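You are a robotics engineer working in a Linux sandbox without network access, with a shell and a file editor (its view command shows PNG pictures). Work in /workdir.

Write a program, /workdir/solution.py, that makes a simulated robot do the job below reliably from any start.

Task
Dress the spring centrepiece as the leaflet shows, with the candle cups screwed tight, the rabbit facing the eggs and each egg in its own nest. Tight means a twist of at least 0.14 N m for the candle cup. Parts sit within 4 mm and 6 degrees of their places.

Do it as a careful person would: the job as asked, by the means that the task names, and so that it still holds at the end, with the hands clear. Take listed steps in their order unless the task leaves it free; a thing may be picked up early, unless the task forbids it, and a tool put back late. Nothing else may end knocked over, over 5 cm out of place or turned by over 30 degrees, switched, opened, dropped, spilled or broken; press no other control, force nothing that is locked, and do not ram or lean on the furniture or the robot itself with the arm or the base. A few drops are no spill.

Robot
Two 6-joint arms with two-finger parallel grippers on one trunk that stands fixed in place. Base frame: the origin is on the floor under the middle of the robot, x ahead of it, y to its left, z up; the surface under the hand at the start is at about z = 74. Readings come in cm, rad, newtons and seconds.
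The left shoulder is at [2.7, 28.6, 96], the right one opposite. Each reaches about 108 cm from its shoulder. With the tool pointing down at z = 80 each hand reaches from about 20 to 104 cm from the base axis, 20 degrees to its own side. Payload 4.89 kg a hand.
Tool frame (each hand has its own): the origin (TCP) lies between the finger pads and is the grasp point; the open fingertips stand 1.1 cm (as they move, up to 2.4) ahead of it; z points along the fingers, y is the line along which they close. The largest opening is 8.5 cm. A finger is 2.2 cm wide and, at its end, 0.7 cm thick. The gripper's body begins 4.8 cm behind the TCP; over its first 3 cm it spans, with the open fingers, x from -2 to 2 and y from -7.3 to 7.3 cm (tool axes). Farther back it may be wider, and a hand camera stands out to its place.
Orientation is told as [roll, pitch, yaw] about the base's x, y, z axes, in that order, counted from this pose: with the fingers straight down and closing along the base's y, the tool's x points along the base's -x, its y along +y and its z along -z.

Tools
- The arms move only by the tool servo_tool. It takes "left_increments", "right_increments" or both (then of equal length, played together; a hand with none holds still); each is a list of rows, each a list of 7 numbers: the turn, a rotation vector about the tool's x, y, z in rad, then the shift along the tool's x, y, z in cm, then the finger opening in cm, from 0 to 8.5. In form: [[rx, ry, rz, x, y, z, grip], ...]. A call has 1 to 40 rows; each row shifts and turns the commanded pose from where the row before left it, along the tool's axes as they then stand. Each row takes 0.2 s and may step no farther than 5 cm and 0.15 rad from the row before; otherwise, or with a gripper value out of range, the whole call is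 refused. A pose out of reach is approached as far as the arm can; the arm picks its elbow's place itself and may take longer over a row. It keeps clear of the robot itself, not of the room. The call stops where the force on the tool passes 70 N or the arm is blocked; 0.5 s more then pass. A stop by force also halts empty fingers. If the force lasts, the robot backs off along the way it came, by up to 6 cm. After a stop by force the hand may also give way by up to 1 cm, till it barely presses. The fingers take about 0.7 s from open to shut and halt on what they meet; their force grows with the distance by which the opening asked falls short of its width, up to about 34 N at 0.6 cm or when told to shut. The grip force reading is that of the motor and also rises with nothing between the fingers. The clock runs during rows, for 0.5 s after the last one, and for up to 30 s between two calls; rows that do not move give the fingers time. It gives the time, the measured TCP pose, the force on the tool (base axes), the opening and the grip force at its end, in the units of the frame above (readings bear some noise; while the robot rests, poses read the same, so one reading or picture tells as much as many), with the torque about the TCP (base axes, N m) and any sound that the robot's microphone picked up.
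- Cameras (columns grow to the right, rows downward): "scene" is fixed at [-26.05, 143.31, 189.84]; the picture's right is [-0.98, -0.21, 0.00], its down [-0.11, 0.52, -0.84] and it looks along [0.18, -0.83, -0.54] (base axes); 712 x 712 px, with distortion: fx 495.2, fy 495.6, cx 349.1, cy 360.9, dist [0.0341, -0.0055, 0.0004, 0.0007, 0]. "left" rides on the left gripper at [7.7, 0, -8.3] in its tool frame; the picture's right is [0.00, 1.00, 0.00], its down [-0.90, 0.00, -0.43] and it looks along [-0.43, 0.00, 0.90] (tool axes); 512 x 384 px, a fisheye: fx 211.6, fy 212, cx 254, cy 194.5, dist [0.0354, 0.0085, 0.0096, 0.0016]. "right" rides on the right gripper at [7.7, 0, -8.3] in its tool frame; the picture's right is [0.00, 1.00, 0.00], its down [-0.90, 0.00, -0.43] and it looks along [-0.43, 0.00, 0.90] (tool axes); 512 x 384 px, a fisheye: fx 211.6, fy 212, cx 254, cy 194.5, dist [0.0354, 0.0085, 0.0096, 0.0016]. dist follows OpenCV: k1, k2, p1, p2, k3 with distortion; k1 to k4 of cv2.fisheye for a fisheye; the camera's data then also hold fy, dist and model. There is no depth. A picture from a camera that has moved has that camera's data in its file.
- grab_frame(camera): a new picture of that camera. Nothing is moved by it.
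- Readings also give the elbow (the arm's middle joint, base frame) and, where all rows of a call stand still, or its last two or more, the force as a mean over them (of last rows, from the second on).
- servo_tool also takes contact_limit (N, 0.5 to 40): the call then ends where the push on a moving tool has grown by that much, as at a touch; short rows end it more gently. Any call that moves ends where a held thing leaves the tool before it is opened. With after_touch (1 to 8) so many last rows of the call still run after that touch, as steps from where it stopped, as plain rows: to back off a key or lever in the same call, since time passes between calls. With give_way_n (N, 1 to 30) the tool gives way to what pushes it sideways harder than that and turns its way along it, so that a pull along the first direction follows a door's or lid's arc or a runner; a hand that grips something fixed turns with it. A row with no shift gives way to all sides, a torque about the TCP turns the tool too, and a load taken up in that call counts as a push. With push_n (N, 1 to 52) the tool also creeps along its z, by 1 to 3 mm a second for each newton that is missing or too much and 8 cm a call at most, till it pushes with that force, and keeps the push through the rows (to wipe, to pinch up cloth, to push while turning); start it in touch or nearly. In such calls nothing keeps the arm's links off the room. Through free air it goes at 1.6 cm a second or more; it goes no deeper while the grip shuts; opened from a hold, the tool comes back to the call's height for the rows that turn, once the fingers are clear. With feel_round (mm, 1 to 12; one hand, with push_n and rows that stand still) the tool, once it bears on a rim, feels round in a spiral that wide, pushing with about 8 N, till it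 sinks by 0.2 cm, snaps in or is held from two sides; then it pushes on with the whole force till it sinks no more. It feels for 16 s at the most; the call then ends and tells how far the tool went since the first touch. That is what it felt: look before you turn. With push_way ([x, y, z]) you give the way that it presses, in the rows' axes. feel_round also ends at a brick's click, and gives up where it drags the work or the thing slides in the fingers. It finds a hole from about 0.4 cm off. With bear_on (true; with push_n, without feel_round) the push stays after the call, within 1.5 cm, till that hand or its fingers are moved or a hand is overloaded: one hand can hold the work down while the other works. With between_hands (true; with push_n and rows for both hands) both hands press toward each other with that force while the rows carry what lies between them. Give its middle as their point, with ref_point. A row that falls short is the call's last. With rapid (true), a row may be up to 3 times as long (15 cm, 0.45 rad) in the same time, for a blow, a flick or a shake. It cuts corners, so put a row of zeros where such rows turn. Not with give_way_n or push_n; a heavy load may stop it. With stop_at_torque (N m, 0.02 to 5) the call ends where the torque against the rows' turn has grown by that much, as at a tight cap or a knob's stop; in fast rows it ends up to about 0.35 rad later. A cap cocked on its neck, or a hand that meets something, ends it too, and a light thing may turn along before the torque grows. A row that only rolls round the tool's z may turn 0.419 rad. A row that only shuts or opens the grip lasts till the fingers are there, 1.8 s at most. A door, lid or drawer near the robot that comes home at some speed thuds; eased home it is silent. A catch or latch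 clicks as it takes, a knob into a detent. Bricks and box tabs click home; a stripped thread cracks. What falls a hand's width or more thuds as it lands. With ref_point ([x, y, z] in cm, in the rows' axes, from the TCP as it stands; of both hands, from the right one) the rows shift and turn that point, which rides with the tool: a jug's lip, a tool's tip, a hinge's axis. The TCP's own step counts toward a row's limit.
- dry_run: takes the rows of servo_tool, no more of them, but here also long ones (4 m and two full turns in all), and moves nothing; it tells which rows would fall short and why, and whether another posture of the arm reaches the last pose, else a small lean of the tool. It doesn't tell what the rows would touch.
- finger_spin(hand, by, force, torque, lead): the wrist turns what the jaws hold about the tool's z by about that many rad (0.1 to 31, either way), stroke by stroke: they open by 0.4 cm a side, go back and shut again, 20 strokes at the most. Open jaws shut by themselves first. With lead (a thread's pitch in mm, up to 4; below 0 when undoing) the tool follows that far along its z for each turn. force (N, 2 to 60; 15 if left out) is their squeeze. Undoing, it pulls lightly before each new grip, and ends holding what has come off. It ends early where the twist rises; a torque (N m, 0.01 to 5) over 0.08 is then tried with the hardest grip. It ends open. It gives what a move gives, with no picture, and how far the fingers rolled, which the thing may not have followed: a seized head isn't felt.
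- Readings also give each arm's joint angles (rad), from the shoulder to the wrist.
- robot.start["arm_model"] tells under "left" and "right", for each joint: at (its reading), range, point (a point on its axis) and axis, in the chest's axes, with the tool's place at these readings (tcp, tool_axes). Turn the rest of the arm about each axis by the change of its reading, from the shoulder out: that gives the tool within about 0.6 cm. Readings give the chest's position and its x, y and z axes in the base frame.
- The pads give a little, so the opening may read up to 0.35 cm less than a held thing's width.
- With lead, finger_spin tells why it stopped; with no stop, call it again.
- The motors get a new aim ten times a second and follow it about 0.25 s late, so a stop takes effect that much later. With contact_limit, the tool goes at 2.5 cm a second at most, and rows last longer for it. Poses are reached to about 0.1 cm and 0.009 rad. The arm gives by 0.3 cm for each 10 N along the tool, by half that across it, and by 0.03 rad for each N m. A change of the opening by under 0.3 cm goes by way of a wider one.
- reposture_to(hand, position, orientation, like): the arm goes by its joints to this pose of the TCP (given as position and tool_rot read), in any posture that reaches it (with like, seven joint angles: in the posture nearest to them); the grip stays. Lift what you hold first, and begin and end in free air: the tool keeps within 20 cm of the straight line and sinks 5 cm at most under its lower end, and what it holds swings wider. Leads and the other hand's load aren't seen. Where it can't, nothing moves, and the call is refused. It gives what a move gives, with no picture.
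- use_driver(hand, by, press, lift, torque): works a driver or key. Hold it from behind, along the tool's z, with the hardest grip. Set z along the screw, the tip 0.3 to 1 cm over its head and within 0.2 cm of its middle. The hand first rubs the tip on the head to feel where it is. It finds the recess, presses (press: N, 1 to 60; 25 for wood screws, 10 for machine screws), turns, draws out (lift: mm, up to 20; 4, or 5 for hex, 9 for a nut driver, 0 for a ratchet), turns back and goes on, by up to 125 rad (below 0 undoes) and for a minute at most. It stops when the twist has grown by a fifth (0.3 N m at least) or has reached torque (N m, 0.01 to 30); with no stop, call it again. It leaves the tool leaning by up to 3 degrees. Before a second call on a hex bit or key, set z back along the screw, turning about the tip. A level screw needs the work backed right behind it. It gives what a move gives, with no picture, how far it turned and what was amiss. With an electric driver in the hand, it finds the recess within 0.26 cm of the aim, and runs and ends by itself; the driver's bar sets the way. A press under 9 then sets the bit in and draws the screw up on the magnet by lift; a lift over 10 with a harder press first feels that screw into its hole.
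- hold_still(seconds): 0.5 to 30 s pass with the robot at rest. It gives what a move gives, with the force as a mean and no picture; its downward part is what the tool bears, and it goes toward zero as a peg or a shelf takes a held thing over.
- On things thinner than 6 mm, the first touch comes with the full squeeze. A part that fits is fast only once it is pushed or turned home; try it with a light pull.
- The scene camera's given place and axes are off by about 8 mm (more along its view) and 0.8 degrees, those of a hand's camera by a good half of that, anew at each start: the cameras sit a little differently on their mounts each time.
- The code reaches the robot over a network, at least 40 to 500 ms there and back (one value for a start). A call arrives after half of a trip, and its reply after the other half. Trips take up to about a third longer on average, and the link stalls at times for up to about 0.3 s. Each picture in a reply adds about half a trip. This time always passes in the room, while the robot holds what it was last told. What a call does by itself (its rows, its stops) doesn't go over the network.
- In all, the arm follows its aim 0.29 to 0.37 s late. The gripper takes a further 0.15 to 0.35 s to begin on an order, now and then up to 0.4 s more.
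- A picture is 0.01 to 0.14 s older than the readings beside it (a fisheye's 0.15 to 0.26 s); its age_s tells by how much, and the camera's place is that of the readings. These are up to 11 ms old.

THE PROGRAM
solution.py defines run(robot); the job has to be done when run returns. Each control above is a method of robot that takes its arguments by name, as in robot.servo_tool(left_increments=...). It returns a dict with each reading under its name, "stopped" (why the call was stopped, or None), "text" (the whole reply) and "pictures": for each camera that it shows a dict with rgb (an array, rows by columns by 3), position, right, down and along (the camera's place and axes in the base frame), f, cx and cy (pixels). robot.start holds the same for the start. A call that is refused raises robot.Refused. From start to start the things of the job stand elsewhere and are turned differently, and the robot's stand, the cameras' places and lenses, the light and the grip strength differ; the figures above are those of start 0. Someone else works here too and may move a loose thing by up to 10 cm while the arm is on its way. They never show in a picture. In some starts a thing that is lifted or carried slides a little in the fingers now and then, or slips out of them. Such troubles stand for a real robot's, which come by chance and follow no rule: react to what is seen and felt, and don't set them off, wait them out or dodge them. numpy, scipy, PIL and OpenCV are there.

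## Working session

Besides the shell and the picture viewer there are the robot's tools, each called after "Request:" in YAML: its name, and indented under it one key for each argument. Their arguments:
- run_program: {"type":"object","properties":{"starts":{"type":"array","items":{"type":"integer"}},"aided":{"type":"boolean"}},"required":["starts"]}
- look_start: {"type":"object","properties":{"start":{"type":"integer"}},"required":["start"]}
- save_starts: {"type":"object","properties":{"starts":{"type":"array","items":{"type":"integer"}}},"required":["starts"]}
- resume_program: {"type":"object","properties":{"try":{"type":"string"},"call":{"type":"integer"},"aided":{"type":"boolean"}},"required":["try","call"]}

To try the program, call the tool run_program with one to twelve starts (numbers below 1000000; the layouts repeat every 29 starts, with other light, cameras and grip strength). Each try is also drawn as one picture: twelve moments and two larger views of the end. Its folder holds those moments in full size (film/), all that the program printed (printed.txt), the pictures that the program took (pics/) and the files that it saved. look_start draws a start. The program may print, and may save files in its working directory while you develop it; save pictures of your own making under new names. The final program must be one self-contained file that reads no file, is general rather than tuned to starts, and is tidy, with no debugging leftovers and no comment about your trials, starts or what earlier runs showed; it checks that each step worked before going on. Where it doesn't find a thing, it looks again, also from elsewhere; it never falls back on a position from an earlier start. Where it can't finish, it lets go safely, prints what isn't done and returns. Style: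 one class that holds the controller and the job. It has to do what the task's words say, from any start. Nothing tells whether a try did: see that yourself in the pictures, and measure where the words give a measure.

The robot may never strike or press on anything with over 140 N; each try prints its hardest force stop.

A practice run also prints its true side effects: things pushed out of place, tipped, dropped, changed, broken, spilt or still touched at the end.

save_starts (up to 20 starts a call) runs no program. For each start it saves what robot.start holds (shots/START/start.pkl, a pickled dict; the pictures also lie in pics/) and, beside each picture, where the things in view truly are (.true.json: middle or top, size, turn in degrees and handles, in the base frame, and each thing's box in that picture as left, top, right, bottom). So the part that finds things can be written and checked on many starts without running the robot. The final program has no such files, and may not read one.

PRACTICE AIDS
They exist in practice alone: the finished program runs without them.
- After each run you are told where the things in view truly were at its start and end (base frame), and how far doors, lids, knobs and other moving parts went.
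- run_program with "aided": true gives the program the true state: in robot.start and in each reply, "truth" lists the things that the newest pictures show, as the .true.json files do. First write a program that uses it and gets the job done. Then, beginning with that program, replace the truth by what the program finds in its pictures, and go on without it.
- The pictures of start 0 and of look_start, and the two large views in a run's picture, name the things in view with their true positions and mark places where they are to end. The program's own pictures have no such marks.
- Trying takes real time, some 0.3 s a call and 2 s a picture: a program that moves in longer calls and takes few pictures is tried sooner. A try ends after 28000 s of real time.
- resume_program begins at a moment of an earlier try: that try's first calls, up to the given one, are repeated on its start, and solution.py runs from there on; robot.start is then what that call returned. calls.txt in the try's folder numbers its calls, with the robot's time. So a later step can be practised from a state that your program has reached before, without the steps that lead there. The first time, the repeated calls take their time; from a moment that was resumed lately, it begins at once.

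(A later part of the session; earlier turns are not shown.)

Request:
run_program:
  starts: [200,201,203,204,205,206,208,211,212,213,214,218]

```text
start 200: the program ran to its end; ended at 1562 s after 696 calls; force stops 0; side effects: none; picture: runs/035_start200/film.png
truly, at the start (base frame, cm): moss bed middle [59.2, -12.1, 76.0], turned -92.0 degrees; picket fence middle [58.3, 16.9, 78.7], turned -82.0 degrees; picket fence middle [63.8, 17.7, 78.7], turned -82.0 degrees; picket fence middle [69.2, 18.6, 78.7], turned -82.0 degrees; wooden carrot middle [49.1, -36.0, 78.5], turned -89.0 degrees; boxwood ball middle [38.2, -17.1, 75.8], turned 102.0 degrees; wooden carrot middle [54.3, -36.0, 78.5], turned -89.0 degrees; boxwood ball middle [74.2, -48.9, 75.8], turned 56.0 degrees; wooden carrot middle [59.5, -35.9, 78.5], turned -89.0 degrees; boxwood ball middle [39.5, -53.7, 75.8], turned -113.0 degrees; wooden carrot middle [64.7, -35.8, 78.5], turned -89.0 degrees; boxwood ball middle [59.5, -52.3, 75.8], turned -23.0 degrees; wooden egg middle [37.9, -34.0, 76.4], turned -97.0 degrees; wooden egg middle [42.2, -42.7, 76.4], turned 48.0 degrees; wooden egg middle [51.7, -49.2, 76.4], turned -17.0 degrees; wooden egg middle [42.5, -26.0, 76.4], turned -72.0 degrees
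truly, at the end (base frame, cm): moss bed middle [59.2, -12.0, 76.0], turned -92.0 degrees; picket fence middle [66.7, -23.2, 78.9], turned -92.0 degrees; picket fence middle [67.0, -12.3, 78.9], turned -92.0 degrees; picket fence middle [67.4, -1.2, 78.9], turned -91.0 degrees; wooden carrot middle [57.5, 0.2, 78.7], turned -77.0 degrees; boxwood ball middle [62.2, -27.0, 78.8], turned 120.0 degrees; wooden carrot middle [56.5, -5.7, 78.7], turned -76.0 degrees; boxwood ball middle [53.2, 2.9, 78.8], turned 8.0 degrees; wooden carrot middle [56.2, -18.2, 78.7], turned -76.0 degrees; boxwood ball middle [52.4, -26.9, 78.8], turned 74.0 degrees; wooden carrot middle [56.9, -24.1, 78.7], turned -76.0 degrees; boxwood ball middle [63.2, 2.8, 78.8], turned 117.0 degrees; wooden egg middle [53.0, -2.5, 78.1], turned -130.0 degrees; wooden egg middle [52.8, -8.7, 78.1], turned 112.0 degrees; wooden egg middle [52.5, -15.0, 78.1], turned 13.0 degrees; wooden egg middle [52.4, -21.3, 78.1], turned 16.0 degrees
{'rabbit': 1, 'egg': 4, 'boxwood ball': 2}
Trouble: the rabbit slipped out of the fingers.
Trouble: the rabbit slipped out of the fingers.
Trouble: the boxwood ball slipped out of the fingers.
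Trouble: the pink egg slipped out of the fingers.
The centrepiece is dressed.
[693 1562] cpu 158 mem 577

start 201: the program ran to its end; ended at 1427 s after 565 calls; force stops 0; side effects: none; picture: runs/035_start201/film.png
truly, at the start (base frame, cm): moss bed middle [71.4, -1.3, 76.0], turned -87.0 degrees; picket fence middle [68.2, 29.3, 78.7], turned -103.0 degrees; picket fence middle [73.6, 28.1, 78.7], turned -103.0 degrees; picket fence middle [78.9, 26.8, 78.7], turned -103.0 degrees; wooden carrot middle [64.0, -24.4, 78.5], turned -90.0 degrees; boxwood ball middle [94.8, -36.6, 75.8], turned 82.0 degrees; wooden carrot middle [69.2, -24.4, 78.5], turned -90.0 degrees; boxwood ball middle [54.6, -36.4, 75.8], turned 104.0 degrees; wooden carrot middle [74.4, -24.4, 78.5], turned -90.0 degrees; boxwood ball middle [68.1, -46.9, 75.8], turned -100.0 degrees; wooden carrot middle [79.6, -24.5, 78.5], turned -90.0 degrees; boxwood ball middle [49.8, -27.5, 75.8], turned -126.0 degrees; wooden egg middle [53.8, -16.3, 76.4], turned 161.0 degrees; wooden egg middle [55.1, -10.0, 76.4], turned -178.0 degrees; wooden egg middle [52.3, -4.1, 76.4], turned 7.0 degrees; wooden egg middle [53.6, 3.6, 76.4], turned 53.0 degrees
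truly, at the end (base frame, cm): moss bed middle [71.3, -1.2, 76.0], turned -87.0 degrees; picket fence middle [79.8, -11.8, 78.9], turned 93.0 degrees; picket fence middle [79.2, -0.9, 78.9], turned 93.0 degrees; picket fence middle [78.7, 10.2, 78.9], turned 93.0 degrees; wooden carrot middle [68.7, 10.9, 78.7], turned -87.0 degrees; boxwood ball middle [65.5, -16.5, 78.8], turned 155.0 degrees; wooden carrot middle [68.2, 4.9, 78.7], turned -87.0 degrees; boxwood ball middle [74.3, 13.9, 78.8], turned 123.0 degrees; wooden carrot middle [68.8, -7.5, 78.7], turned -87.0 degrees; boxwood ball middle [64.0, 13.4, 78.8], turned -131.0 degrees; wooden carrot middle [70.0, -13.5, 78.7], turned -72.0 degrees; boxwood ball middle [75.6, -15.9, 78.8], turned 64.0 degrees; wooden egg middle [64.3, 7.7, 78.1], turned -120.0 degrees; wooden egg middle [64.5, 1.5, 78.1], turned -161.0 degrees; wooden egg middle [64.8, -4.7, 78.1], turned -19.0 degrees; wooden egg middle [65.2, -10.9, 78.1], turned -156.0 degrees
{'egg': 1, 'candle cup': 2, 'boxwood ball': 4}
Trouble: the candle cup slipped out of the fingers.
Trouble: the boxwood ball slipped out of the fingers.
Trouble: the green egg slipped out of the fingers.
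The centrepiece is dressed.
[562 1427] cpu 66 mem 490

start 203: the program ran to its end; ended at 1497 s after 653 calls; force stops 0; side effects: none; picture: runs/035_start203/film.png
truly, at the start (base frame, cm): moss bed middle [77.4, -11.2, 76.0], turned -85.0 degrees; picket fence middle [69.8, 20.4, 78.7], turned -95.0 degrees; picket fence middle [75.2, 19.9, 78.7], turned -95.0 degrees; picket fence middle [80.7, 19.4, 78.7], turned -95.0 degrees; wooden carrot middle [69.5, -36.0, 78.5], turned -90.0 degrees; boxwood ball middle [99.7, -47.8, 75.8], turned 0.0 degrees; wooden carrot middle [74.7, -36.0, 78.5], turned -90.0 degrees; boxwood ball middle [80.0, -45.8, 76.4], turned -48.0 degrees; wooden carrot middle [79.9, -36.0, 78.5], turned -90.0 degrees; boxwood ball middle [59.1, -33.7, 75.8], turned 48.0 degrees; wooden carrot middle [85.1, -36.0, 78.5], turned -90.0 degrees; boxwood ball middle [68.1, -50.3, 75.8], turned 26.0 degrees; wooden egg middle [59.2, -51.0, 76.4], turned -104.0 degrees; wooden egg middle [68.1, -58.3, 76.4], turned -99.0 degrees; wooden egg middle [76.8, -54.1, 76.4], turned -154.0 degrees; wooden egg middle [56.6, -21.2, 76.4], turned 164.0 degrees
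truly, at the end (base frame, cm): moss bed middle [77.4, -11.1, 76.0], turned -85.0 degrees; picket fence middle [86.1, -21.4, 78.9], turned -85.0 degrees; picket fence middle [85.2, -10.4, 78.9], turned -85.0 degrees; picket fence middle [84.3, 0.4, 78.9], turned -85.0 degrees; wooden carrot middle [74.4, 0.8, 78.7], turned -85.0 degrees; boxwood ball middle [82.1, -25.7, 78.8], turned 169.0 degrees; wooden carrot middle [74.1, -5.1, 78.7], turned -99.0 degrees; boxwood ball middle [72.1, -26.6, 78.8], turned -178.0 degrees; wooden carrot middle [75.2, -17.6, 78.7], turned -85.0 degrees; boxwood ball middle [79.8, 4.1, 78.8], turned 126.0 degrees; wooden carrot middle [76.5, -23.4, 78.7], turned -70.0 degrees; boxwood ball middle [69.5, 3.1, 78.8], turned 95.0 degrees; wooden egg middle [69.9, -2.3, 78.1], turned 20.0 degrees; wooden egg middle [70.6, -8.5, 78.1], turned -115.0 degrees; wooden egg middle [71.3, -14.8, 78.1], turned -135.0 degrees; wooden egg middle [71.8, -21.0, 78.1], turned -117.0 degrees
{'egg': 3, 'candle cup': 2, 'rabbit': 1}
Trouble: the candle cup slipped out of the fingers.
Trouble: the rabbit slipped out of the fingers.
Trouble: the blue egg slipped out of the fingers.
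The centrepiece is dressed.
[650 1497] cpu 125 mem 540

start 204: the program ran to its end; ended at 1475 s after 647 calls; force stops 0; side effects: none; picture: runs/035_start204/film.png
truly, at the start (base frame, cm): moss bed middle [60.7, 3.9, 76.0], turned -92.0 degrees; picket fence middle [61.9, 34.1, 78.7], turned -83.0 degrees; picket fence middle [67.4, 34.8, 78.7], turned -83.0 degrees; picket fence middle [72.8, 35.4, 78.7], turned -83.0 degrees; wooden carrot middle [54.1, -19.8, 78.5], turned -100.0 degrees; boxwood ball middle [65.7, -40.6, 75.8], turned 141.0 degrees; wooden carrot middle [59.2, -20.7, 78.5], turned -100.0 degrees; boxwood ball middle [42.7, -18.9, 75.8], turned -15.0 degrees; wooden carrot middle [64.4, -21.6, 78.5], turned -100.0 degrees; boxwood ball middle [80.0, -28.0, 75.8], turned 113.0 degrees; wooden carrot middle [69.5, -22.5, 78.5], turned -100.0 degrees; boxwood ball middle [74.9, -20.3, 75.8], turned -172.0 degrees; wooden egg middle [44.6, -27.0, 76.4], turned 99.0 degrees; wooden egg middle [44.2, -1.7, 76.4], turned 167.0 degrees; wooden egg middle [50.7, -41.9, 76.4], turned -119.0 degrees; wooden egg middle [45.5, -8.2, 76.4], turned -89.0 degrees
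truly, at the end (base frame, cm): moss bed middle [60.5, 4.0, 76.0], turned -91.0 degrees; picket fence middle [68.2, -7.3, 78.9], turned -91.0 degrees; picket fence middle [68.5, 3.8, 78.9], turned -91.0 degrees; picket fence middle [68.7, 14.7, 78.9], turned -91.0 degrees; wooden carrot middle [58.8, 16.2, 78.7], turned -71.0 degrees; boxwood ball middle [53.4, -10.7, 78.8], turned 169.0 degrees; wooden carrot middle [57.9, 10.2, 78.7], turned -116.0 degrees; boxwood ball middle [54.3, 19.0, 78.8], turned -1.0 degrees; wooden carrot middle [57.5, -2.2, 78.7], turned -101.0 degrees; boxwood ball middle [64.4, 18.8, 78.8], turned 127.0 degrees; wooden carrot middle [58.3, -8.2, 78.7], turned -86.0 degrees; boxwood ball middle [63.7, -11.0, 78.8], turned 122.0 degrees; wooden egg middle [54.2, 13.4, 78.1], turned -172.0 degrees; wooden egg middle [54.0, 7.4, 78.1], turned -166.0 degrees; wooden egg middle [54.0, 1.0, 78.1], turned -106.0 degrees; wooden egg middle [53.8, -5.3, 78.1], turned -89.0 degrees
{'egg': 1, 'candle cup': 1, 'boxwood ball': 1}
Trouble: the candle cup slipped out of the fingers.
Trouble: the rabbit doesn't sit right.
Trouble: the boxwood ball slipped out of the fingers.
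Trouble: the boxwood ball slipped out of the fingers.
Trouble: the green egg slipped out of the fingers.
The centrepiece is dressed.
[644 1474] cpu 83 mem 539

start 205: the program ran to its end; ended at 1999 s after 900 calls; force stops 0; side effects: cp ball2 on the floor; picture: runs/035_start205/film.png
truly, at the start (base frame, cm): moss bed middle [60.8, -7.0, 76.0], turned -90.0 degrees; picket fence middle [55.6, 20.7, 78.7], turned -95.0 degrees; picket fence middle [61.1, 20.3, 78.7], turned -95.0 degrees; picket fence middle [66.6, 19.8, 78.7], turned -95.0 degrees; wooden carrot middle [56.2, -32.5, 78.5], turned -90.0 degrees; boxwood ball middle [56.2, -38.5, 78.6], turned -90.0 degrees; wooden carrot middle [61.4, -32.5, 78.5], turned -90.0 degrees; boxwood ball middle [74.1, -47.6, 75.8], turned 133.0 degrees; wooden carrot middle [66.6, -32.5, 78.5], turned -90.0 degrees; boxwood ball middle [45.8, -43.9, 75.8], turned -126.0 degrees; wooden carrot middle [71.8, -32.5, 78.5], turned -90.0 degrees; boxwood ball middle [75.0, -22.4, 75.8], turned 161.0 degrees; wooden egg middle [43.6, -10.4, 76.4], turned -10.0 degrees; wooden egg middle [54.2, -46.2, 76.4], turned 140.0 degrees; wooden egg middle [45.7, -30.0, 76.4], turned -172.0 degrees; wooden egg middle [45.1, 0.5, 76.4], turned 86.0 degrees
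truly, at the end (base frame, cm): moss bed middle [60.8, -7.0, 76.0], turned -90.0 degrees; picket fence middle [68.7, -7.0, 78.9], turned -90.0 degrees; picket fence middle [68.6, -18.0, 78.9], turned -90.0 degrees; picket fence middle [68.7, 3.9, 78.9], turned -90.0 degrees; wooden carrot middle [58.8, 5.3, 78.7], turned -45.0 degrees; boxwood ball middle [64.3, 7.9, 78.8], turned -45.0 degrees; wooden carrot middle [58.0, -0.7, 78.7], turned -91.0 degrees; boxwood ball middle [64.2, -22.0, 78.8], turned 135.0 degrees; wooden carrot middle [58.0, -13.3, 78.7], turned -90.0 degrees; boxwood ball middle [16.5, -19.1, 1.8], turned 86.0 degrees; wooden carrot middle [58.7, -19.1, 78.7], turned -75.0 degrees; boxwood ball middle [54.2, 7.9, 78.8], turned 116.0 degrees; wooden egg middle [54.3, 2.3, 78.1], turned 48.0 degrees; wooden egg middle [54.1, -3.9, 78.1], turned -174.0 degrees; wooden egg middle [54.1, -10.2, 78.1], turned -172.0 degrees; wooden egg middle [54.0, -16.4, 78.1], turned 70.0 degrees
{'candle': 2, 'candle cup': 2, 'rabbit': 1}
Trouble: the candle cup slipped out of the fingers.
Trouble: the rabbit slipped out of the fingers.
Trouble: the boxwood ball wasn't found.
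Trouble: no grasp takes the boxwood ball to its place.
Trouble: no grasp takes the boxwood ball to its place.
Trouble: the tall candle slipped out of the fingers.
Trouble: no grasp takes the boxwood ball to its place.
Trouble: the fingers missed the boxwood ball.
Trouble: the fingers missed the boxwood ball.
Trouble: the fingers missed the boxwood ball.
Not done: boxwood ball.
[897 1999] cpu 249 mem 524

start 206: the program ran to its end; ended at 1321 s after 551 calls; force stops 0; side effects: none; picture: runs/035_start206/film.png
truly, at the start (base frame, cm): moss bed middle [73.7, -17.1, 76.0], turned -97.0 degrees; picket fence middle [70.2, 10.6, 78.7], turned -90.0 degrees; picket fence middle [75.7, 10.6, 78.7], turned -90.0 degrees; picket fence middle [81.2, 10.6, 78.7], turned -90.0 degrees; wooden carrot middle [64.5, -41.0, 78.5], turned -90.0 degrees; boxwood ball middle [89.4, -49.3, 75.8], turned -57.0 degrees; wooden carrot middle [69.7, -41.0, 78.5], turned -90.0 degrees; boxwood ball middle [71.2, -51.7, 76.4], turned 3.0 degrees; wooden carrot middle [74.9, -41.0, 78.5], turned -90.0 degrees; boxwood ball middle [64.9, -56.4, 75.8], turned -173.0 degrees; wooden carrot middle [80.1, -41.0, 78.5], turned -90.0 degrees; boxwood ball middle [55.4, -59.2, 75.8], turned 77.0 degrees; wooden egg middle [55.6, -37.4, 76.4], turned -1.0 degrees; wooden egg middle [57.5, -52.1, 76.4], turned 90.0 degrees; wooden egg middle [52.6, -46.1, 76.4], turned 45.0 degrees; wooden egg middle [56.2, -30.3, 76.4], turned -11.0 degrees
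truly, at the end (base frame, cm): moss bed middle [73.7, -17.0, 76.0], turned -97.0 degrees; picket fence middle [80.2, -28.8, 78.9], turned -97.0 degrees; picket fence middle [81.5, -17.9, 78.9], turned -97.0 degrees; picket fence middle [82.8, -7.0, 78.9], turned -97.0 degrees; wooden carrot middle [73.2, -4.6, 78.7], turned -82.0 degrees; boxwood ball middle [75.3, -32.2, 78.8], turned 52.0 degrees; wooden carrot middle [71.6, -10.5, 78.7], turned -81.0 degrees; boxwood ball middle [69.0, -1.4, 78.8], turned 116.0 degrees; wooden carrot middle [70.1, -22.8, 78.7], turned -82.0 degrees; boxwood ball middle [65.3, -31.0, 78.8], turned -51.0 degrees; wooden carrot middle [70.2, -28.9, 78.7], turned -67.0 degrees; boxwood ball middle [79.2, -2.6, 78.8], turned 113.0 degrees; wooden egg middle [68.3, -7.0, 78.1], turned 98.0 degrees; wooden egg middle [67.5, -13.2, 78.1], turned 142.0 degrees; wooden egg middle [66.8, -19.4, 78.1], turned 52.0 degrees; wooden egg middle [66.0, -25.6, 78.1], turned 72.0 degrees
{'boxwood ball': 3, 'candle cup': 1, 'rabbit': 1}
Trouble: the candle cup slipped out of the fingers.
Trouble: the rabbit slipped out of the fingers.
Trouble: the boxwood ball slipped out of the fingers.
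The centrepiece is dressed.
[549 1321] cpu 62 mem 436

start 208: the program ran to its end; ended at 1937 s after 785 calls; force stops 0; side effects: none; picture: runs/035_start208/film.png
truly, at the start (base frame, cm): moss bed middle [76.5, -13.5, 76.0], turned -91.0 degrees; picket fence middle [75.8, 20.5, 78.7], turned -116.0 degrees; picket fence middle [80.8, 18.1, 78.7], turned -116.0 degrees; picket fence middle [85.7, 15.7, 78.7], turned -116.0 degrees; wooden carrot middle [69.5, -36.0, 78.5], turned -90.0 degrees; boxwood ball middle [64.3, -45.0, 75.8], turned -134.0 degrees; wooden carrot middle [74.7, -36.0, 78.5], turned -90.0 degrees; boxwood ball middle [73.8, -50.3, 75.8], turned -135.0 degrees; wooden carrot middle [79.9, -36.0, 78.5], turned -90.0 degrees; boxwood ball middle [63.5, -54.8, 75.7], turned 16.0 degrees; wooden carrot middle [85.1, -36.0, 78.5], turned -90.0 degrees; boxwood ball middle [95.5, -43.4, 75.8], turned -128.0 degrees; wooden egg middle [57.7, -24.9, 76.4], turned -104.0 degrees; wooden egg middle [81.6, -50.3, 76.4], turned -59.0 degrees; wooden egg middle [60.2, -39.4, 76.4], turned 87.0 degrees; wooden egg middle [60.3, -3.7, 76.4], turned -13.0 degrees
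truly, at the end (base frame, cm): moss bed middle [76.4, -13.5, 76.0], turned -91.0 degrees; picket fence middle [84.0, -24.7, 78.9], turned -92.0 degrees; picket fence middle [84.3, -13.8, 78.9], turned -91.0 degrees; picket fence middle [84.6, -2.8, 78.9], turned 88.0 degrees; wooden carrot middle [74.7, -1.2, 78.7], turned -91.0 degrees; boxwood ball middle [69.4, -28.2, 78.8], turned -10.0 degrees; wooden carrot middle [73.8, -7.2, 78.7], turned -58.0 degrees; boxwood ball middle [79.5, -28.5, 78.8], turned 58.0 degrees; wooden carrot middle [73.4, -19.8, 78.7], turned -109.0 degrees; boxwood ball middle [80.2, 1.3, 78.8], turned 136.0 degrees; wooden carrot middle [74.1, -25.6, 78.7], turned -77.0 degrees; boxwood ball middle [70.2, 1.6, 78.8], turned 89.0 degrees; wooden egg middle [70.1, -3.9, 78.1], turned -16.0 degrees; wooden egg middle [69.9, -10.3, 78.1], turned 10.0 degrees; wooden egg middle [69.6, -16.5, 78.1], turned 101.0 degrees; wooden egg middle [69.6, -22.8, 78.1], turned 44.0 degrees
{'egg': 3, 'rabbit': 1, 'candle cup': 2}
Trouble: the candle cup slipped out of the fingers.
Trouble: the rabbit slipped out of the fingers.
Trouble: no grasp takes the rabbit to its place.
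Trouble: no grasp takes the rabbit to its place.
Trouble: the blue egg slipped out of the fingers.
Trouble: no grasp takes the rabbit to its place.
Trouble: no grasp takes the rabbit to its place.
Trouble: the rabbit wasn't found.
Trouble: no grasp takes the rabbit to its place.
Trouble: no grasp takes the rabbit to its place.
Not done: rabbit.
[782 1937] cpu 448 mem 404

start 211: the program ran to its end; ended at 1847 s after 974 calls; force stops 0; side effects: cp egg yellow on the floor; picture: runs/035_start211/film.png
truly, at the start (base frame, cm): moss bed middle [64.0, -1.4, 76.0], turned -87.0 degrees; picket fence middle [58.8, 26.2, 78.7], turned -92.0 degrees; picket fence middle [64.3, 26.0, 78.7], turned -92.0 degrees; picket fence middle [69.8, 25.8, 78.7], turned -92.0 degrees; wooden carrot middle [54.5, -26.0, 78.5], turned -90.0 degrees; boxwood ball middle [82.4, -28.5, 75.8], turned -174.0 degrees; wooden carrot middle [59.7, -26.0, 78.5], turned -90.0 degrees; boxwood ball middle [57.9, -35.8, 75.8], turned 76.0 degrees; wooden carrot middle [64.9, -26.0, 78.5], turned -90.0 degrees; boxwood ball middle [79.0, -40.8, 75.8], turned 99.0 degrees; wooden carrot middle [70.1, -26.0, 78.5], turned -90.0 degrees; boxwood ball middle [62.3, -44.8, 75.8], turned 133.0 degrees; wooden egg middle [48.4, -35.9, 76.4], turned -47.0 degrees; wooden egg middle [47.6, -46.0, 76.4], turned 90.0 degrees; wooden egg middle [45.2, -20.9, 76.4], turned -120.0 degrees; wooden egg middle [45.7, 8.5, 76.4], turned -127.0 degrees
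truly, at the end (base frame, cm): moss bed middle [64.0, -1.4, 76.0], turned -87.0 degrees; picket fence middle [72.5, -12.0, 78.9], turned -87.0 degrees; picket fence middle [71.8, -0.9, 78.9], turned -87.0 degrees; picket fence middle [71.2, 10.0, 78.9], turned -87.0 degrees; wooden carrot middle [61.2, 10.6, 78.7], turned -87.0 degrees; boxwood ball middle [68.4, -16.1, 78.8], turned -61.0 degrees; wooden carrot middle [60.9, 4.7, 78.7], turned -87.0 degrees; boxwood ball middle [56.6, 13.0, 78.8], turned 123.0 degrees; wooden carrot middle [61.5, -7.8, 78.7], turned -86.0 degrees; boxwood ball middle [58.3, -16.7, 78.8], turned 124.0 degrees; wooden carrot middle [62.8, -13.6, 78.7], turned -72.0 degrees; boxwood ball middle [66.8, 13.7, 78.8], turned 124.0 degrees; wooden egg middle [56.9, 7.5, 78.1], turned 61.0 degrees; wooden egg middle [57.3, 1.4, 78.1], turned 153.0 degrees; wooden egg middle [29.4, 37.2, 1.6], turned 136.0 degrees; wooden egg middle [57.9, -11.2, 78.1], turned -168.0 degrees
{'candle cup': 2, 'boxwood ball': 2, 'egg': 2}
Trouble: the candle cup slipped out of the fingers.
Trouble: the boxwood ball slipped out of the fingers.
Trouble: the yellow egg slipped out of the fingers.
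Trouble: the yellow egg wasn't found.
Trouble: the yellow egg wasn't found.
Trouble: the yellow egg wasn't found.
Trouble: the yellow egg wasn't found.
Trouble: the yellow egg wasn't found.
Trouble: the yellow egg wasn't found.
Trouble: the yellow egg wasn't found.
Not done: yellow egg.
[971 1847] cpu 110 mem 518

start 212: the program ran to its end; ended at 1492 s after 663 calls; force stops 0; side effects: none; picture: runs/035_start212/film.png
truly, at the start (base frame, cm): moss bed middle [60.8, -6.6, 76.0], turned -90.0 degrees; picket fence middle [54.5, 23.1, 78.7], turned -96.0 degrees; picket fence middle [60.0, 22.5, 78.7], turned -96.0 degrees; picket fence middle [65.5, 22.0, 78.7], turned -96.0 degrees; wooden carrot middle [54.6, -30.7, 78.5], turned -88.0 degrees; boxwood ball middle [51.1, -36.4, 75.7], turned -15.0 degrees; wooden carrot middle [59.8, -30.5, 78.5], turned -88.0 degrees; boxwood ball middle [44.6, -21.6, 75.8], turned -70.0 degrees; wooden carrot middle [65.0, -30.3, 78.5], turned -88.0 degrees; boxwood ball middle [51.6, -47.0, 75.8], turned 125.0 degrees; wooden carrot middle [70.2, -30.1, 78.5], turned -88.0 degrees; boxwood ball middle [82.7, -43.8, 75.8], turned -5.0 degrees; wooden egg middle [57.5, -55.2, 76.4], turned -123.0 degrees; wooden egg middle [44.4, -12.6, 76.4], turned -170.0 degrees; wooden egg middle [71.1, -44.2, 76.4], turned -86.0 degrees; wooden egg middle [42.5, -1.6, 76.4], turned 167.0 degrees
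truly, at the end (base frame, cm): moss bed middle [60.8, -6.6, 76.0], turned -90.0 degrees; picket fence middle [68.7, -6.7, 78.9], turned -90.0 degrees; picket fence middle [68.6, -17.6, 78.9], turned -90.0 degrees; picket fence middle [68.7, 4.3, 78.9], turned -90.0 degrees; wooden carrot middle [58.9, 5.6, 78.7], turned -70.0 degrees; boxwood ball middle [54.2, 8.3, 78.8], turned -108.0 degrees; wooden carrot middle [58.1, -0.4, 78.7], turned -87.0 degrees; boxwood ball middle [54.1, -21.5, 78.8], turned -125.0 degrees; wooden carrot middle [58.0, -12.9, 78.7], turned -88.0 degrees; boxwood ball middle [64.3, 8.3, 78.8], turned -134.0 degrees; wooden carrot middle [58.7, -18.9, 78.7], turned -72.0 degrees; boxwood ball middle [64.2, -21.5, 78.8], turned 51.0 degrees; wooden egg middle [54.3, 2.8, 78.1], turned -4.0 degrees; wooden egg middle [54.3, -3.5, 78.1], turned 75.0 degrees; wooden egg middle [54.2, -9.8, 78.1], turned -71.0 degrees; wooden egg middle [54.1, -16.0, 78.1], turned 97.0 degrees
{'egg': 1, 'boxwood ball': 3, 'candle': 1}
Trouble: the boxwood ball slipped out of the fingers.
Trouble: the green egg slipped out of the fingers.
Trouble: the short candle slipped out of the fingers.
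The centrepiece is dressed.
[660 1492] cpu 76 mem 566

start 213: the program ran to its end; ended at 1736 s after 771 calls; force stops 0; side effects: none; picture: runs/035_start213/film.png
truly, at the start (base frame, cm): moss bed middle [73.9, -1.6, 76.0], turned -87.0 degrees; picket fence middle [69.5, 25.4, 78.7], turned -82.0 degrees; picket fence middle [74.9, 26.2, 78.7], turned -82.0 degrees; picket fence middle [80.4, 26.9, 78.7], turned -82.0 degrees; wooden carrot middle [64.5, -26.0, 78.5], turned -90.0 degrees; boxwood ball middle [73.9, -44.9, 75.8], turned 23.0 degrees; wooden carrot middle [69.7, -26.0, 78.5], turned -90.0 degrees; boxwood ball middle [95.5, -34.9, 75.8], turned 99.0 degrees; wooden carrot middle [74.9, -26.0, 78.5], turned -90.0 degrees; boxwood ball middle [65.8, -40.4, 75.8], turned 150.0 degrees; wooden carrot middle [80.1, -26.0, 78.5], turned -90.0 degrees; boxwood ball middle [54.4, -34.0, 75.8], turned -92.0 degrees; wooden egg middle [57.3, -47.1, 76.4], turned -3.0 degrees; wooden egg middle [58.5, -24.9, 76.4], turned -98.0 degrees; wooden egg middle [53.2, -14.2, 76.4], turned 57.0 degrees; wooden egg middle [53.7, 8.3, 76.4], turned -179.0 degrees
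truly, at the end (base frame, cm): moss bed middle [73.9, -1.6, 76.0], turned -87.0 degrees; picket fence middle [82.4, -12.2, 78.9], turned -88.0 degrees; picket fence middle [81.8, -1.3, 78.9], turned -87.0 degrees; picket fence middle [81.3, 9.8, 78.9], turned -87.0 degrees; wooden carrot middle [71.3, 10.5, 78.7], turned -87.0 degrees; boxwood ball middle [78.3, -16.5, 78.8], turned 58.0 degrees; wooden carrot middle [70.8, 4.5, 78.7], turned -87.0 degrees; boxwood ball middle [68.1, -16.9, 78.8], turned 155.0 degrees; wooden carrot middle [71.5, -7.9, 78.7], turned -87.0 degrees; boxwood ball middle [76.8, 13.5, 78.8], turned 123.0 degrees; wooden carrot middle [72.6, -13.9, 78.7], turned -72.0 degrees; boxwood ball middle [66.6, 13.0, 78.8], turned -42.0 degrees; wooden egg middle [67.0, 7.3, 78.1], turned 105.0 degrees; wooden egg middle [67.0, 1.1, 78.1], turned -65.0 degrees; wooden egg middle [67.4, -5.1, 78.1], turned 17.0 degrees; wooden egg middle [67.9, -11.4, 78.1], turned 109.0 degrees
{'candle': 2, 'egg': 2, 'rabbit': 1}
Trouble: the fingers missed the candle cup.
Trouble: the rabbit slipped out of the fingers.
Trouble: the rabbit doesn't sit right.
Trouble: the yellow egg slipped out of the fingers.
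Trouble: the tall candle slipped out of the fingers.
The centrepiece is dressed.
[768 1736] cpu 161 mem 625

start 214: the program ran to its end; ended at 2173 s after 998 calls; force stops 0; side effects: cp ball1 on the floor; picture: runs/035_start214/film.png
truly, at the start (base frame, cm): moss bed middle [71.6, 2.4, 76.0], turned -88.0 degrees; picket fence middle [68.1, 32.6, 78.7], turned -89.0 degrees; picket fence middle [73.6, 32.6, 78.7], turned -89.0 degrees; picket fence middle [79.1, 32.7, 78.7], turned -89.0 degrees; wooden carrot middle [64.5, -21.0, 78.5], turned -90.0 degrees; boxwood ball middle [68.9, -33.3, 75.8], turned -90.0 degrees; wooden carrot middle [69.7, -21.0, 78.5], turned -90.0 degrees; boxwood ball middle [53.8, -23.3, 75.8], turned -47.0 degrees; wooden carrot middle [74.9, -21.0, 78.5], turned -90.0 degrees; boxwood ball middle [85.5, -34.7, 75.8], turned -110.0 degrees; wooden carrot middle [80.1, -21.0, 78.5], turned -90.0 degrees; boxwood ball middle [88.9, -20.2, 75.8], turned 130.0 degrees; wooden egg middle [56.1, 3.5, 76.4], turned 117.0 degrees; wooden egg middle [70.9, -40.7, 76.4], turned 45.0 degrees; wooden egg middle [53.2, -2.8, 76.4], turned -44.0 degrees; wooden egg middle [54.2, -11.8, 76.4], turned -142.0 degrees
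truly, at the end (base frame, cm): moss bed middle [71.5, 2.4, 76.0], turned -88.0 degrees; picket fence middle [79.7, -8.4, 78.9], turned -88.0 degrees; picket fence middle [79.4, 2.7, 78.9], turned 92.0 degrees; picket fence middle [79.1, 13.6, 78.9], turned 92.0 degrees; wooden carrot middle [69.2, 14.6, 78.7], turned -89.0 degrees; boxwood ball middle [74.5, 17.4, 78.8], turned 116.0 degrees; wooden carrot middle [68.5, 8.6, 78.7], turned -89.0 degrees; wooden carrot middle [69.0, -3.9, 78.7], turned -88.0 degrees; boxwood ball middle [75.5, -12.3, 78.8], turned 62.0 degrees; wooden carrot middle [69.9, -9.8, 78.7], turned -74.0 degrees; boxwood ball middle [64.7, 17.2, 78.8], turned 137.0 degrees; wooden egg middle [64.6, 11.6, 78.1], turned 59.0 degrees; wooden egg middle [65.0, 5.4, 78.1], turned 92.0 degrees; wooden egg middle [65.0, -0.9, 78.1], turned -78.0 degrees; wooden egg middle [65.3, -7.1, 78.1], turned -141.0 degrees; small rabbit middle [74.4, 2.4, 81.1], turned -89.0 degrees
{'boxwood ball': 3, 'candle': 2, 'rabbit': 1}
Trouble: the rabbit slipped out of the fingers.
Trouble: the boxwood ball slipped out of the fingers.
Trouble: the boxwood ball wasn't found.
Trouble: the boxwood ball wasn't found.
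Trouble: the boxwood ball wasn't found.
Trouble: the tall candle slipped out of the fingers.
Trouble: no grasp takes the tall candle to its place.
Trouble: no grasp takes the tall candle to its place.
Trouble: the boxwood ball wasn't found.
Trouble: the boxwood ball wasn't found.
Trouble: no grasp takes the tall candle to its place.
Trouble: no grasp takes the tall candle to its place.
Trouble: the boxwood ball wasn't found.
Trouble: the boxwood ball wasn't found.
Trouble: no grasp takes the tall candle to its place.
Trouble: no grasp takes the tall candle to its place.
Not done: boxwood ball, tall candle.
[995 2173] cpu 266 mem 511

start 218: the program ran to its end; ended at 2296 s after 951 calls; force stops 0; side effects: none; picture: runs/035_start218/film.png
truly, at the start (base frame, cm): moss bed middle [69.2, -8.4, 76.0], turned -88.0 degrees; picket fence middle [67.4, 19.4, 78.7], turned -78.0 degrees; picket fence middle [72.8, 20.6, 78.7], turned -78.0 degrees; picket fence middle [78.2, 21.7, 78.7], turned -78.0 degrees; wooden carrot middle [59.5, -31.0, 78.5], turned -90.0 degrees; boxwood ball middle [52.3, -23.1, 75.8], turned 65.0 degrees; wooden carrot middle [64.7, -31.0, 78.5], turned -90.0 degrees; boxwood ball middle [57.0, -47.0, 75.8], turned 49.0 degrees; wooden carrot middle [69.9, -31.0, 78.5], turned -90.0 degrees; boxwood ball middle [80.5, -44.0, 75.8], turned -71.0 degrees; wooden carrot middle [75.1, -31.0, 78.5], turned -90.0 degrees; boxwood ball middle [50.7, -34.9, 75.8], turned -148.0 degrees; wooden egg middle [65.0, -52.4, 76.4], turned -93.0 degrees; wooden egg middle [50.8, -14.8, 76.4], turned -26.0 degrees; wooden egg middle [55.0, -55.9, 76.4], turned -40.0 degrees; wooden egg middle [50.2, -6.8, 76.4], turned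 141.0 degrees
truly, at the end (base frame, cm): moss bed middle [69.2, -8.4, 76.0], turned -88.0 degrees; picket fence middle [77.4, -19.1, 78.9], turned -88.0 degrees; picket fence middle [77.0, -8.2, 78.9], turned -88.0 degrees; picket fence middle [76.7, 2.8, 78.9], turned -88.0 degrees; wooden carrot middle [66.8, 3.7, 78.7], turned -88.0 degrees; boxwood ball middle [72.4, 6.7, 78.8], turned 122.0 degrees; wooden carrot middle [66.2, -2.2, 78.7], turned -73.0 degrees; boxwood ball middle [73.1, -23.1, 78.8], turned 62.0 degrees; wooden carrot middle [66.6, -14.7, 78.7], turned -88.0 degrees; boxwood ball middle [63.3, -23.5, 78.8], turned 107.0 degrees; wooden carrot middle [67.6, -20.6, 78.7], turned -74.0 degrees; boxwood ball middle [62.1, 6.3, 78.8], turned 134.0 degrees; wooden egg middle [62.4, 0.8, 78.1], turned 29.0 degrees; wooden egg middle [62.6, -5.4, 78.1], turned -15.0 degrees; wooden egg middle [62.6, -11.8, 78.1], turned 55.0 degrees; wooden egg middle [62.9, -18.0, 78.1], turned -157.0 degrees
{'egg': 2, 'rabbit': 1, 'candle': 1}
Trouble: the fingers missed the candle cup.
Trouble: the candle cup slipped out of the fingers.
Trouble: the rabbit slipped out of the fingers.
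Trouble: no grasp takes the rabbit to its place.
Trouble: no grasp takes the rabbit to its place.
Trouble: the yellow egg slipped out of the fingers.
Trouble: the short candle slipped out of the fingers.
Trouble: no grasp takes the short candle to its place.
Trouble: the fingers missed the short candle.
Trouble: the fingers missed the short candle.
Trouble: the fingers missed the short candle.
Trouble: the fingers missed the short candle.
Trouble: no grasp takes the rabbit to its place.
Trouble: no grasp takes the short candle to its place.
Trouble: the fingers missed the short candle.
Trouble: the fingers missed the short candle.
Trouble: the fingers missed the short candle.
Trouble: the fingers missed the short candle.
Trouble: the fingers missed the short candle.
Trouble: the fingers missed the short candle.
Trouble: the fingers missed the short candle.
Trouble: the fingers missed the short candle.
Trouble: the fingers missed the short candle.
Trouble: the left hand didn't get where it was sent (it fell short).
Trouble: the fingers missed the short candle.
Trouble: the fingers missed the short candle.
Trouble: the short candle slipped out of the fingers.
Not done: rabbit, short candle.
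[948 2296] cpu 312 mem 556
```

```bash
cd /workdir; grep -v "inspect.*True\|  width\|  lower True\|finger_spin" runs/035_start205/log.txt | cut -c1-190 | sed -n 1,110p
```

```text
[50 70] bed [60.79 -7.03 74.  ] -0.00 missing [] cpu 12
[50 70] PLAN candle cup [46.86 25.64 74.  ] lean 0 left  [ 2.4  -7.8   3.33] cost 0.8 tilt 0 0 room 2.0 2.0 cpu 12
[53 84]   near 0.91 [0.02 0.02 0.  ] [ 0.  0. -0.] 
[62 104]   held 0.98/0.8 [ 0.04  0.   -0.04] [0. 0. 0.] bed [0.02 0.01] 
[63 108]   lower FAILED [ 0.03 -0.07  0.56] [0.4, 0.7, 0.0]
[64 110]   CAUGHT? False [[0.2, 0.0, 0.9]]
[68 112]   held 0.96/0.8 [ 0.01 -0.01 -0.01] [ 0.  0. -0.] bed [-0.    0.01] 
[80 222] PLAN candle cup [60.82 41.32 74.  ] lean 0 left  [2.4  7.8  3.33] cost 0.8 tilt 0 0 room 2.0 2.0 cpu 15
[83 228]   near 0.81 [ 0.07  0.15 -0.  ] [ 0. -0.  0.] 
[87 241] DROP candle cup [63.02  7.11 86.43] rel bed [ 2.23 14.11 12.43]
[88 245]   lose candle cup [63.33  0.98 81.  ]
[88 245] TROUBLE fill RuntimeError('the candle cup slipped out of the fingers')
[99 262] SEARCH candle cup [63.31  0.95 77.  ] (array([62.99,  7.1 , 78.93]), 1)
[99 262] PLAN candle cup [62.95  7.09 76.73] lean 1 right  [2.4  7.8  3.33] cost 1.0 tilt 1 0 room 2.0 2.0 cpu 26
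[103 281]   near 0.74 [ 0.17  0.06 -0.37] [-1.6 -1.1  0. ] 
[111 294]   held 0.84/1.3 [-0.09 -0.04  0.27] [ 3.4 -1.3  0. ] bed [-0.01 -0.  ] 
[112 298]   lower FAILED [0.17 0.13 0.43] [-0.4, 0.2, -0.1]
[113 299]   CAUGHT? False [[0.4, 0.2, -1.5]]
[117 302]   held 0.82/1.3 [ 0.01  0.02 -0.02] [ 0. -0. -0.] bed [ 0.   -0.01] 
[130 414] PLAN fence [61.08 20.22 75.  ] lean 0 right  [  7.88 -11.     1.2 ] cost 1.2 tilt 0 0 room 1.9 1.5 cpu 29
[134 420]   near 0.94 [-0.02  0.05 -0.  ] [-0.2  0.1  0. ] 
[142 437]   held 0.85/1.0 [-0.02 -0.05 -0.02] [ 0. -0.  0.] bed [-0.01 -0.01] 
[148 447] PLAN fence [55.56 20.7  75.  ] lean 0 left  [7.88 0.   1.2 ] cost 1.2 tilt 0 0 room 2.0 2.0 cpu 30
[151 451]   near 0.93 [ 0.04 -0.05  0.  ] [-0.3 -0.2 -0.1] 
[160 470]   held 0.89/1.1 [0.04 0.04 0.01] [-0. -0. -0.] bed [ 0.   -0.01] 
[161 474]   lower FAILED [ 0.11 -0.1   1.41] [-0.7, 0.7, 0.5]
[165 477]   held 0.90/1.1 [-0.01  0.04 -0.  ] [ 0. -0. -0.] bed [ 0.01 -0.  ] 
[171 486] PLAN fence [66.56 19.81 75.  ] lean 0 left  [ 7.88 11.    1.2 ] cost 1.2 tilt 0 0 room 2.0 1.5 cpu 32
[174 491]   near 0.96 [-0.   -0.02  0.  ] [-0.  -0.1  0. ] 
[182 505]   held 0.89/1.1 [ 0.03  0.05 -0.05] [ 0. -0.  0.] bed [-0.01  0.01] 
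[188 514] PLAN rabbit [45.66 11.48 74.  ] lean 0 left  [2.18 0.   2.03] cost 1.0 tilt 0 0 room 2.0 2.0 cpu 33
[191 518]   near 0.74 [ 0.   -0.05  0.  ] [-0.  0. -0.] 
[196 531] DROP rabbit [51.64  5.01 85.23] rel bed [-9.14 11.98 11.23]
[197 536]   lose rabbit [62.74 -7.01 79.61]
[197 536] TROUBLE fill RuntimeError('the rabbit slipped out of the fingers')
[206 555] SEARCH rabbit [63.18 -6.99 77.  ] (array([56.3 , 12.39, 79.06]), 101)
[206 555] PLAN rabbit [53.65  8.44 79.84] lean 101 left RELAY [-15.86  34.49   0.  ] cost 11.5 tilt 60 45 room 1.4 2.0 cpu 38
[209 566]   near 0.73 [-0.02  0.07 -0.01] [ 0.4 -2.7  0.3] 
[217 584]   held 0.80/1.5 [ 0.17  0.07 -0.  ] [-1.3  0.4  2.3] bed [0. 0.] 
[223 592] PLAN rabbit [45.   27.71 74.  ] lean 0 right  [2.18 0.   2.03] cost 1.2 tilt 0 0 room 2.0 2.0 cpu 39
[227 604]   near 0.79 [-0.   -0.01  0.  ] [-0.   0.   0.3] 
[235 624]   held 0.78/1.1 [-0.09  0.07  0.07] [-1.2  0.4 -1.6] bed [-0.02  0.03] 
[236 628]   lower FAILED [0.03 0.12 0.59] [-0.2, -0.4, 0.4]
[240 631]   held 0.80/1.1 [ 0.   -0.02  0.01] [-0.  0.  0.] bed [-0.01  0.  ] 
[246 639] PLAN carrot [ 56.21 -32.49  74.8 ] lean 0 right  [-2.  12.2  1. ] cost 0.9 tilt 0 0 room 1.6 1.3 cpu 44
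[249 647]   near 0.74 [ 0.02 -0.    0.  ] [0.1 0.3 0. ] 
[258 665]   held 0.70/0.8 [-0.02  0.02  0.01] [1.2 1.  0. ] bed [-0.02  0.02] 
[264 674] PLAN carrot [ 61.42 -32.49  74.8 ] lean 0 right  [-2.81  6.25  1.  ] cost 0.8 tilt 0 0 room 2.0 1.5 cpu 47
[267 681]   near 0.63 [-0.03  0.01  0.  ] [-0.1  0.2  0. ] 
[275 696]   held 0.76/1.0 [ 0.05  0.04 -0.02] [0.7 1.2 0. ] bed [-0.01 -0.01] 
[281 706] PLAN carrot [ 66.59 -32.55  74.8 ] lean 0 right  [-2.81 -6.25  1.  ] cost 0.8 tilt 0 0 room 2.0 1.4 cpu 48
[284 712]   near 0.69 [-0.01  0.08  0.  ] [0.2 0.2 0. ] 
[292 726]   held 0.77/0.9 [ 0.04  0.04 -0.04] [0.9 1.7 0. ] bed [ 0.   -0.02] 
[298 735] PLAN carrot [ 71.76 -32.53  74.8 ] lean 0 right  [ -2.  -12.2   1. ] cost 0.8 tilt 0 0 room 2.0 1.5 cpu 50
[301 740]   near 0.76 [0.04 0.02 0.  ] [0.3 0.3 0. ] 
[309 753]   held 0.73/0.9 [0.01 0.05 0.01] [3.5 2.2 0. ] bed [0.   0.02] 
[315 762] PLAN boxwood ball [ 56.19 -38.53  74.8 ] lean 0 right  [ 3.49 14.9   1.  ] cost 0.9 tilt 0 0 room 2.0 1.4 cpu 52
[318 767]   near 0.77 [0.02 0.02 0.  ] [ 0. -0. -0.] 
[327 788]   held 0.74/1.1 [0.01 0.06 0.05] [0. 0. 0.] bed [-0.   -0.01] 
[333 797] PLAN boxwood ball [ 71.27 -50.12  75.8 ] lean 90 right  [  3.49 -14.9    1.  ] cost 3.9 tilt 35 55 room 1.4 1.0 cpu 54
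[336 805]   near 0.86 [-0.    0.02  0.06] [ 1.6 -1.8  0.5] 
[344 821]   held 0.68/1.2 [-0.07  0.02 -0.02] [ 0.  0. -0.] bed [-0.01 -0.02] 
[350 830] PLAN boxwood ball [ 48.92 -46.11  75.51] lean 87 right  [-6.6 14.9  1. ] cost 5.5 tilt 23 70 room 1.8 2.0 cpu 55
[352 840]    hold_still right {} None [-0.2, 0.4, -1.1] 5.61  [ 43.14 -39.43  83.53] ['heard: thud, thud']
[353 840]   lose boxwood ball [ 48.92 -46.11  75.51]
[354 842]    servo_tool right {} None [0.2, -0.2, -1.0] 8.48  [ 41.11 -36.31  92.7 ] ['heard: thud']
[362 857] SEARCH boxwood ball [ 44.22 -42.73  77.  ] None
[386 898] SEARCH boxwood ball None None
[410 943] SEARCH boxwood ball None None
[410 943] TROUBLE fill LookupError("the boxwood ball wasn't found")
[410 943] PLAN boxwood ball [ 73.8  -25.96  75.76] lean 91 right RELAY [ 21.85 -36.24   1.85] cost 7.8 tilt 1 0 room 1.1 2.0 cpu 82
[413 960]   near 0.83 [-0.08 -0.06  0.18] [-0.6  0.2  0.4] 
[421 980]   held 0.83/1.3 [ 0.12 -0.03 -0.06] [-1.7  0.4  2.3] bed [0. 0.] 
[427 988] PLAN boxwood ball [ 82.71 -43.62  75.82] lean 91 right  [-6.6 14.9  1. ] cost 3.5 tilt 46 45 room 1.2 1.5 cpu 83
[430 994]   near 0.80 [0.03 0.03 0.08] [-1.4  0.4  0.3] 
[440 1019]   held 0.78/1.1 [-0.07 -0.06  0.06] [ 1.5 -0.4 -0. ] bed [0. 0.] 
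[471 1068] SEARCH boxwood ball None None
[495 1112] SEARCH boxwood ball None (array([52.62,  9.17, 77.16]), 144)
[495 1112] PLAN boxwood ball [55.78  7.94 81.87] lean 144 left RELAY [-14.37  47.67   1.85] cost 35.8 tilt 54 0 room -0.5 2.0 cpu 108
[498 1130]   lose boxwood ball [55.78  7.94 81.87]
[507 1149] SEARCH boxwood ball [52.62  9.17 77.  ] None
[531 1192] SEARCH boxwood ball None (array([68.97,  9.21, 76.96]), 90)
[531 1192]   near 0.33 [16.35  0.05 -0.2 ] [ -32.1 -120.9   -9.8] AGAIN
[531 1192]   lose boxwood ball [63.36 10.7  76.97]
[531 1192] TROUBLE fill LookupError('no grasp takes the boxwood ball to its place')
[540 1219] SEARCH boxwood ball [68.97  9.21 77.  ] None
[564 1262] SEARCH boxwood ball None (array([68.99,  9.22, 76.55]), 95)
[564 1262]   lose boxwood ball [63.41 10.72 77.09]
[564 1262] TROUBLE fill LookupError('no grasp takes the boxwood ball to its place')
[564 1262] PLAN green egg [45.06  0.48 74.  ] lean 0 right  [-6.6  -9.39  1.7 ] cost 0.8 tilt 0 0 room 2.0 1.2 cpu 143
[568 1277]   near 0.97 [-0.01  0.    0.  ] [-0. -0.  0.] 
[576 1296]   held 0.66/1.1 [ 0.08  0.03 -0.18] [-0.  0.  0.] bed [0. 0.] 
[582 1305] PLAN yellow egg [ 45.69 -30.05  74.  ] lean 0 right  [-6.6  -3.12  1.7 ] cost 0.7 tilt 0 0 room 2.0 1.2 cpu 144
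[585 1309]   near 0.98 [-0.01  0.    0.  ] [-0.  0.  0.] 
[594 1324]   held 0.62/1.2 [ 0.04  0.01 -0.09] [-0.  0.  0.] bed [0. 0.] 
[600 1333] PLAN blue egg [ 54.2  -46.25  74.  ] lean 0 right  [-6.6   3.12  1.7 ] cost 0.8 tilt 0 0 room 2.0 1.2 cpu 145
[603 1339]   near 0.96 [ 0.01  0.02 -0.  ] [-0.  0. -0.] 
[612 1357]   held 0.85/1.2 [ 0.01  0.03 -0.09] [-0.  0.  0.] bed [0. 0.] 
[618 1365] PLAN pink egg [ 43.53 -10.46  74.  ] lean 0 right  [-6.6   9.39  1.7 ] cost 1.1 tilt 0 0 room 2.0 1.0 cpu 147
[621 1369]   near 0.93 [-0.    0.02  0.  ] [-0.  0.  0.] 
[630 1386]   held 0.63/1.1 [-0.08  0.05 -0.07] [-0.  0. -0.] bed [0. 0.] 
[636 1395] PLAN short candle [55.95 33.2  74.  ] lean 0 left  [ 2.4  -7.8   4.67] cost 1.3 tilt 0 0 room 2.0 1.0 cpu 148
[639 1402]   near 0.79 [-0.01  0.02 -0.  ] [-0. -0. -0.] 
[648 1427]   held 0.90/0.8 [ 0.04 -0.11  0.08] [ 1.5 -1.4  0. ] bed [0. 0.] 
[649 1431]   lower FAILED [-0.02 -0.06  1.22] [0.4, 0.3, -1.1]
[653 1434]   held 0.89/0.8 [-0.   -0.01 -0.02] [-0. -0. -0.] bed [0. 0.] 
[659 1443] PLAN tall candle [79.36 32.68 74.  ] lean 0 left  [2.4  7.8  4.67] cost 1.0 tilt 0 0 room 2.0 2.0 cpu 150
[662 1449]   near 0.87 [-0.03  0.03 -0.  ] [-0. -0. -0.] 
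[666 1460] DROP tall candle [72.38 19.48 86.47] rel bed [11.57 26.49 12.47]
[667 1465]   lose tall candle [63.41  0.81 82.74]
```

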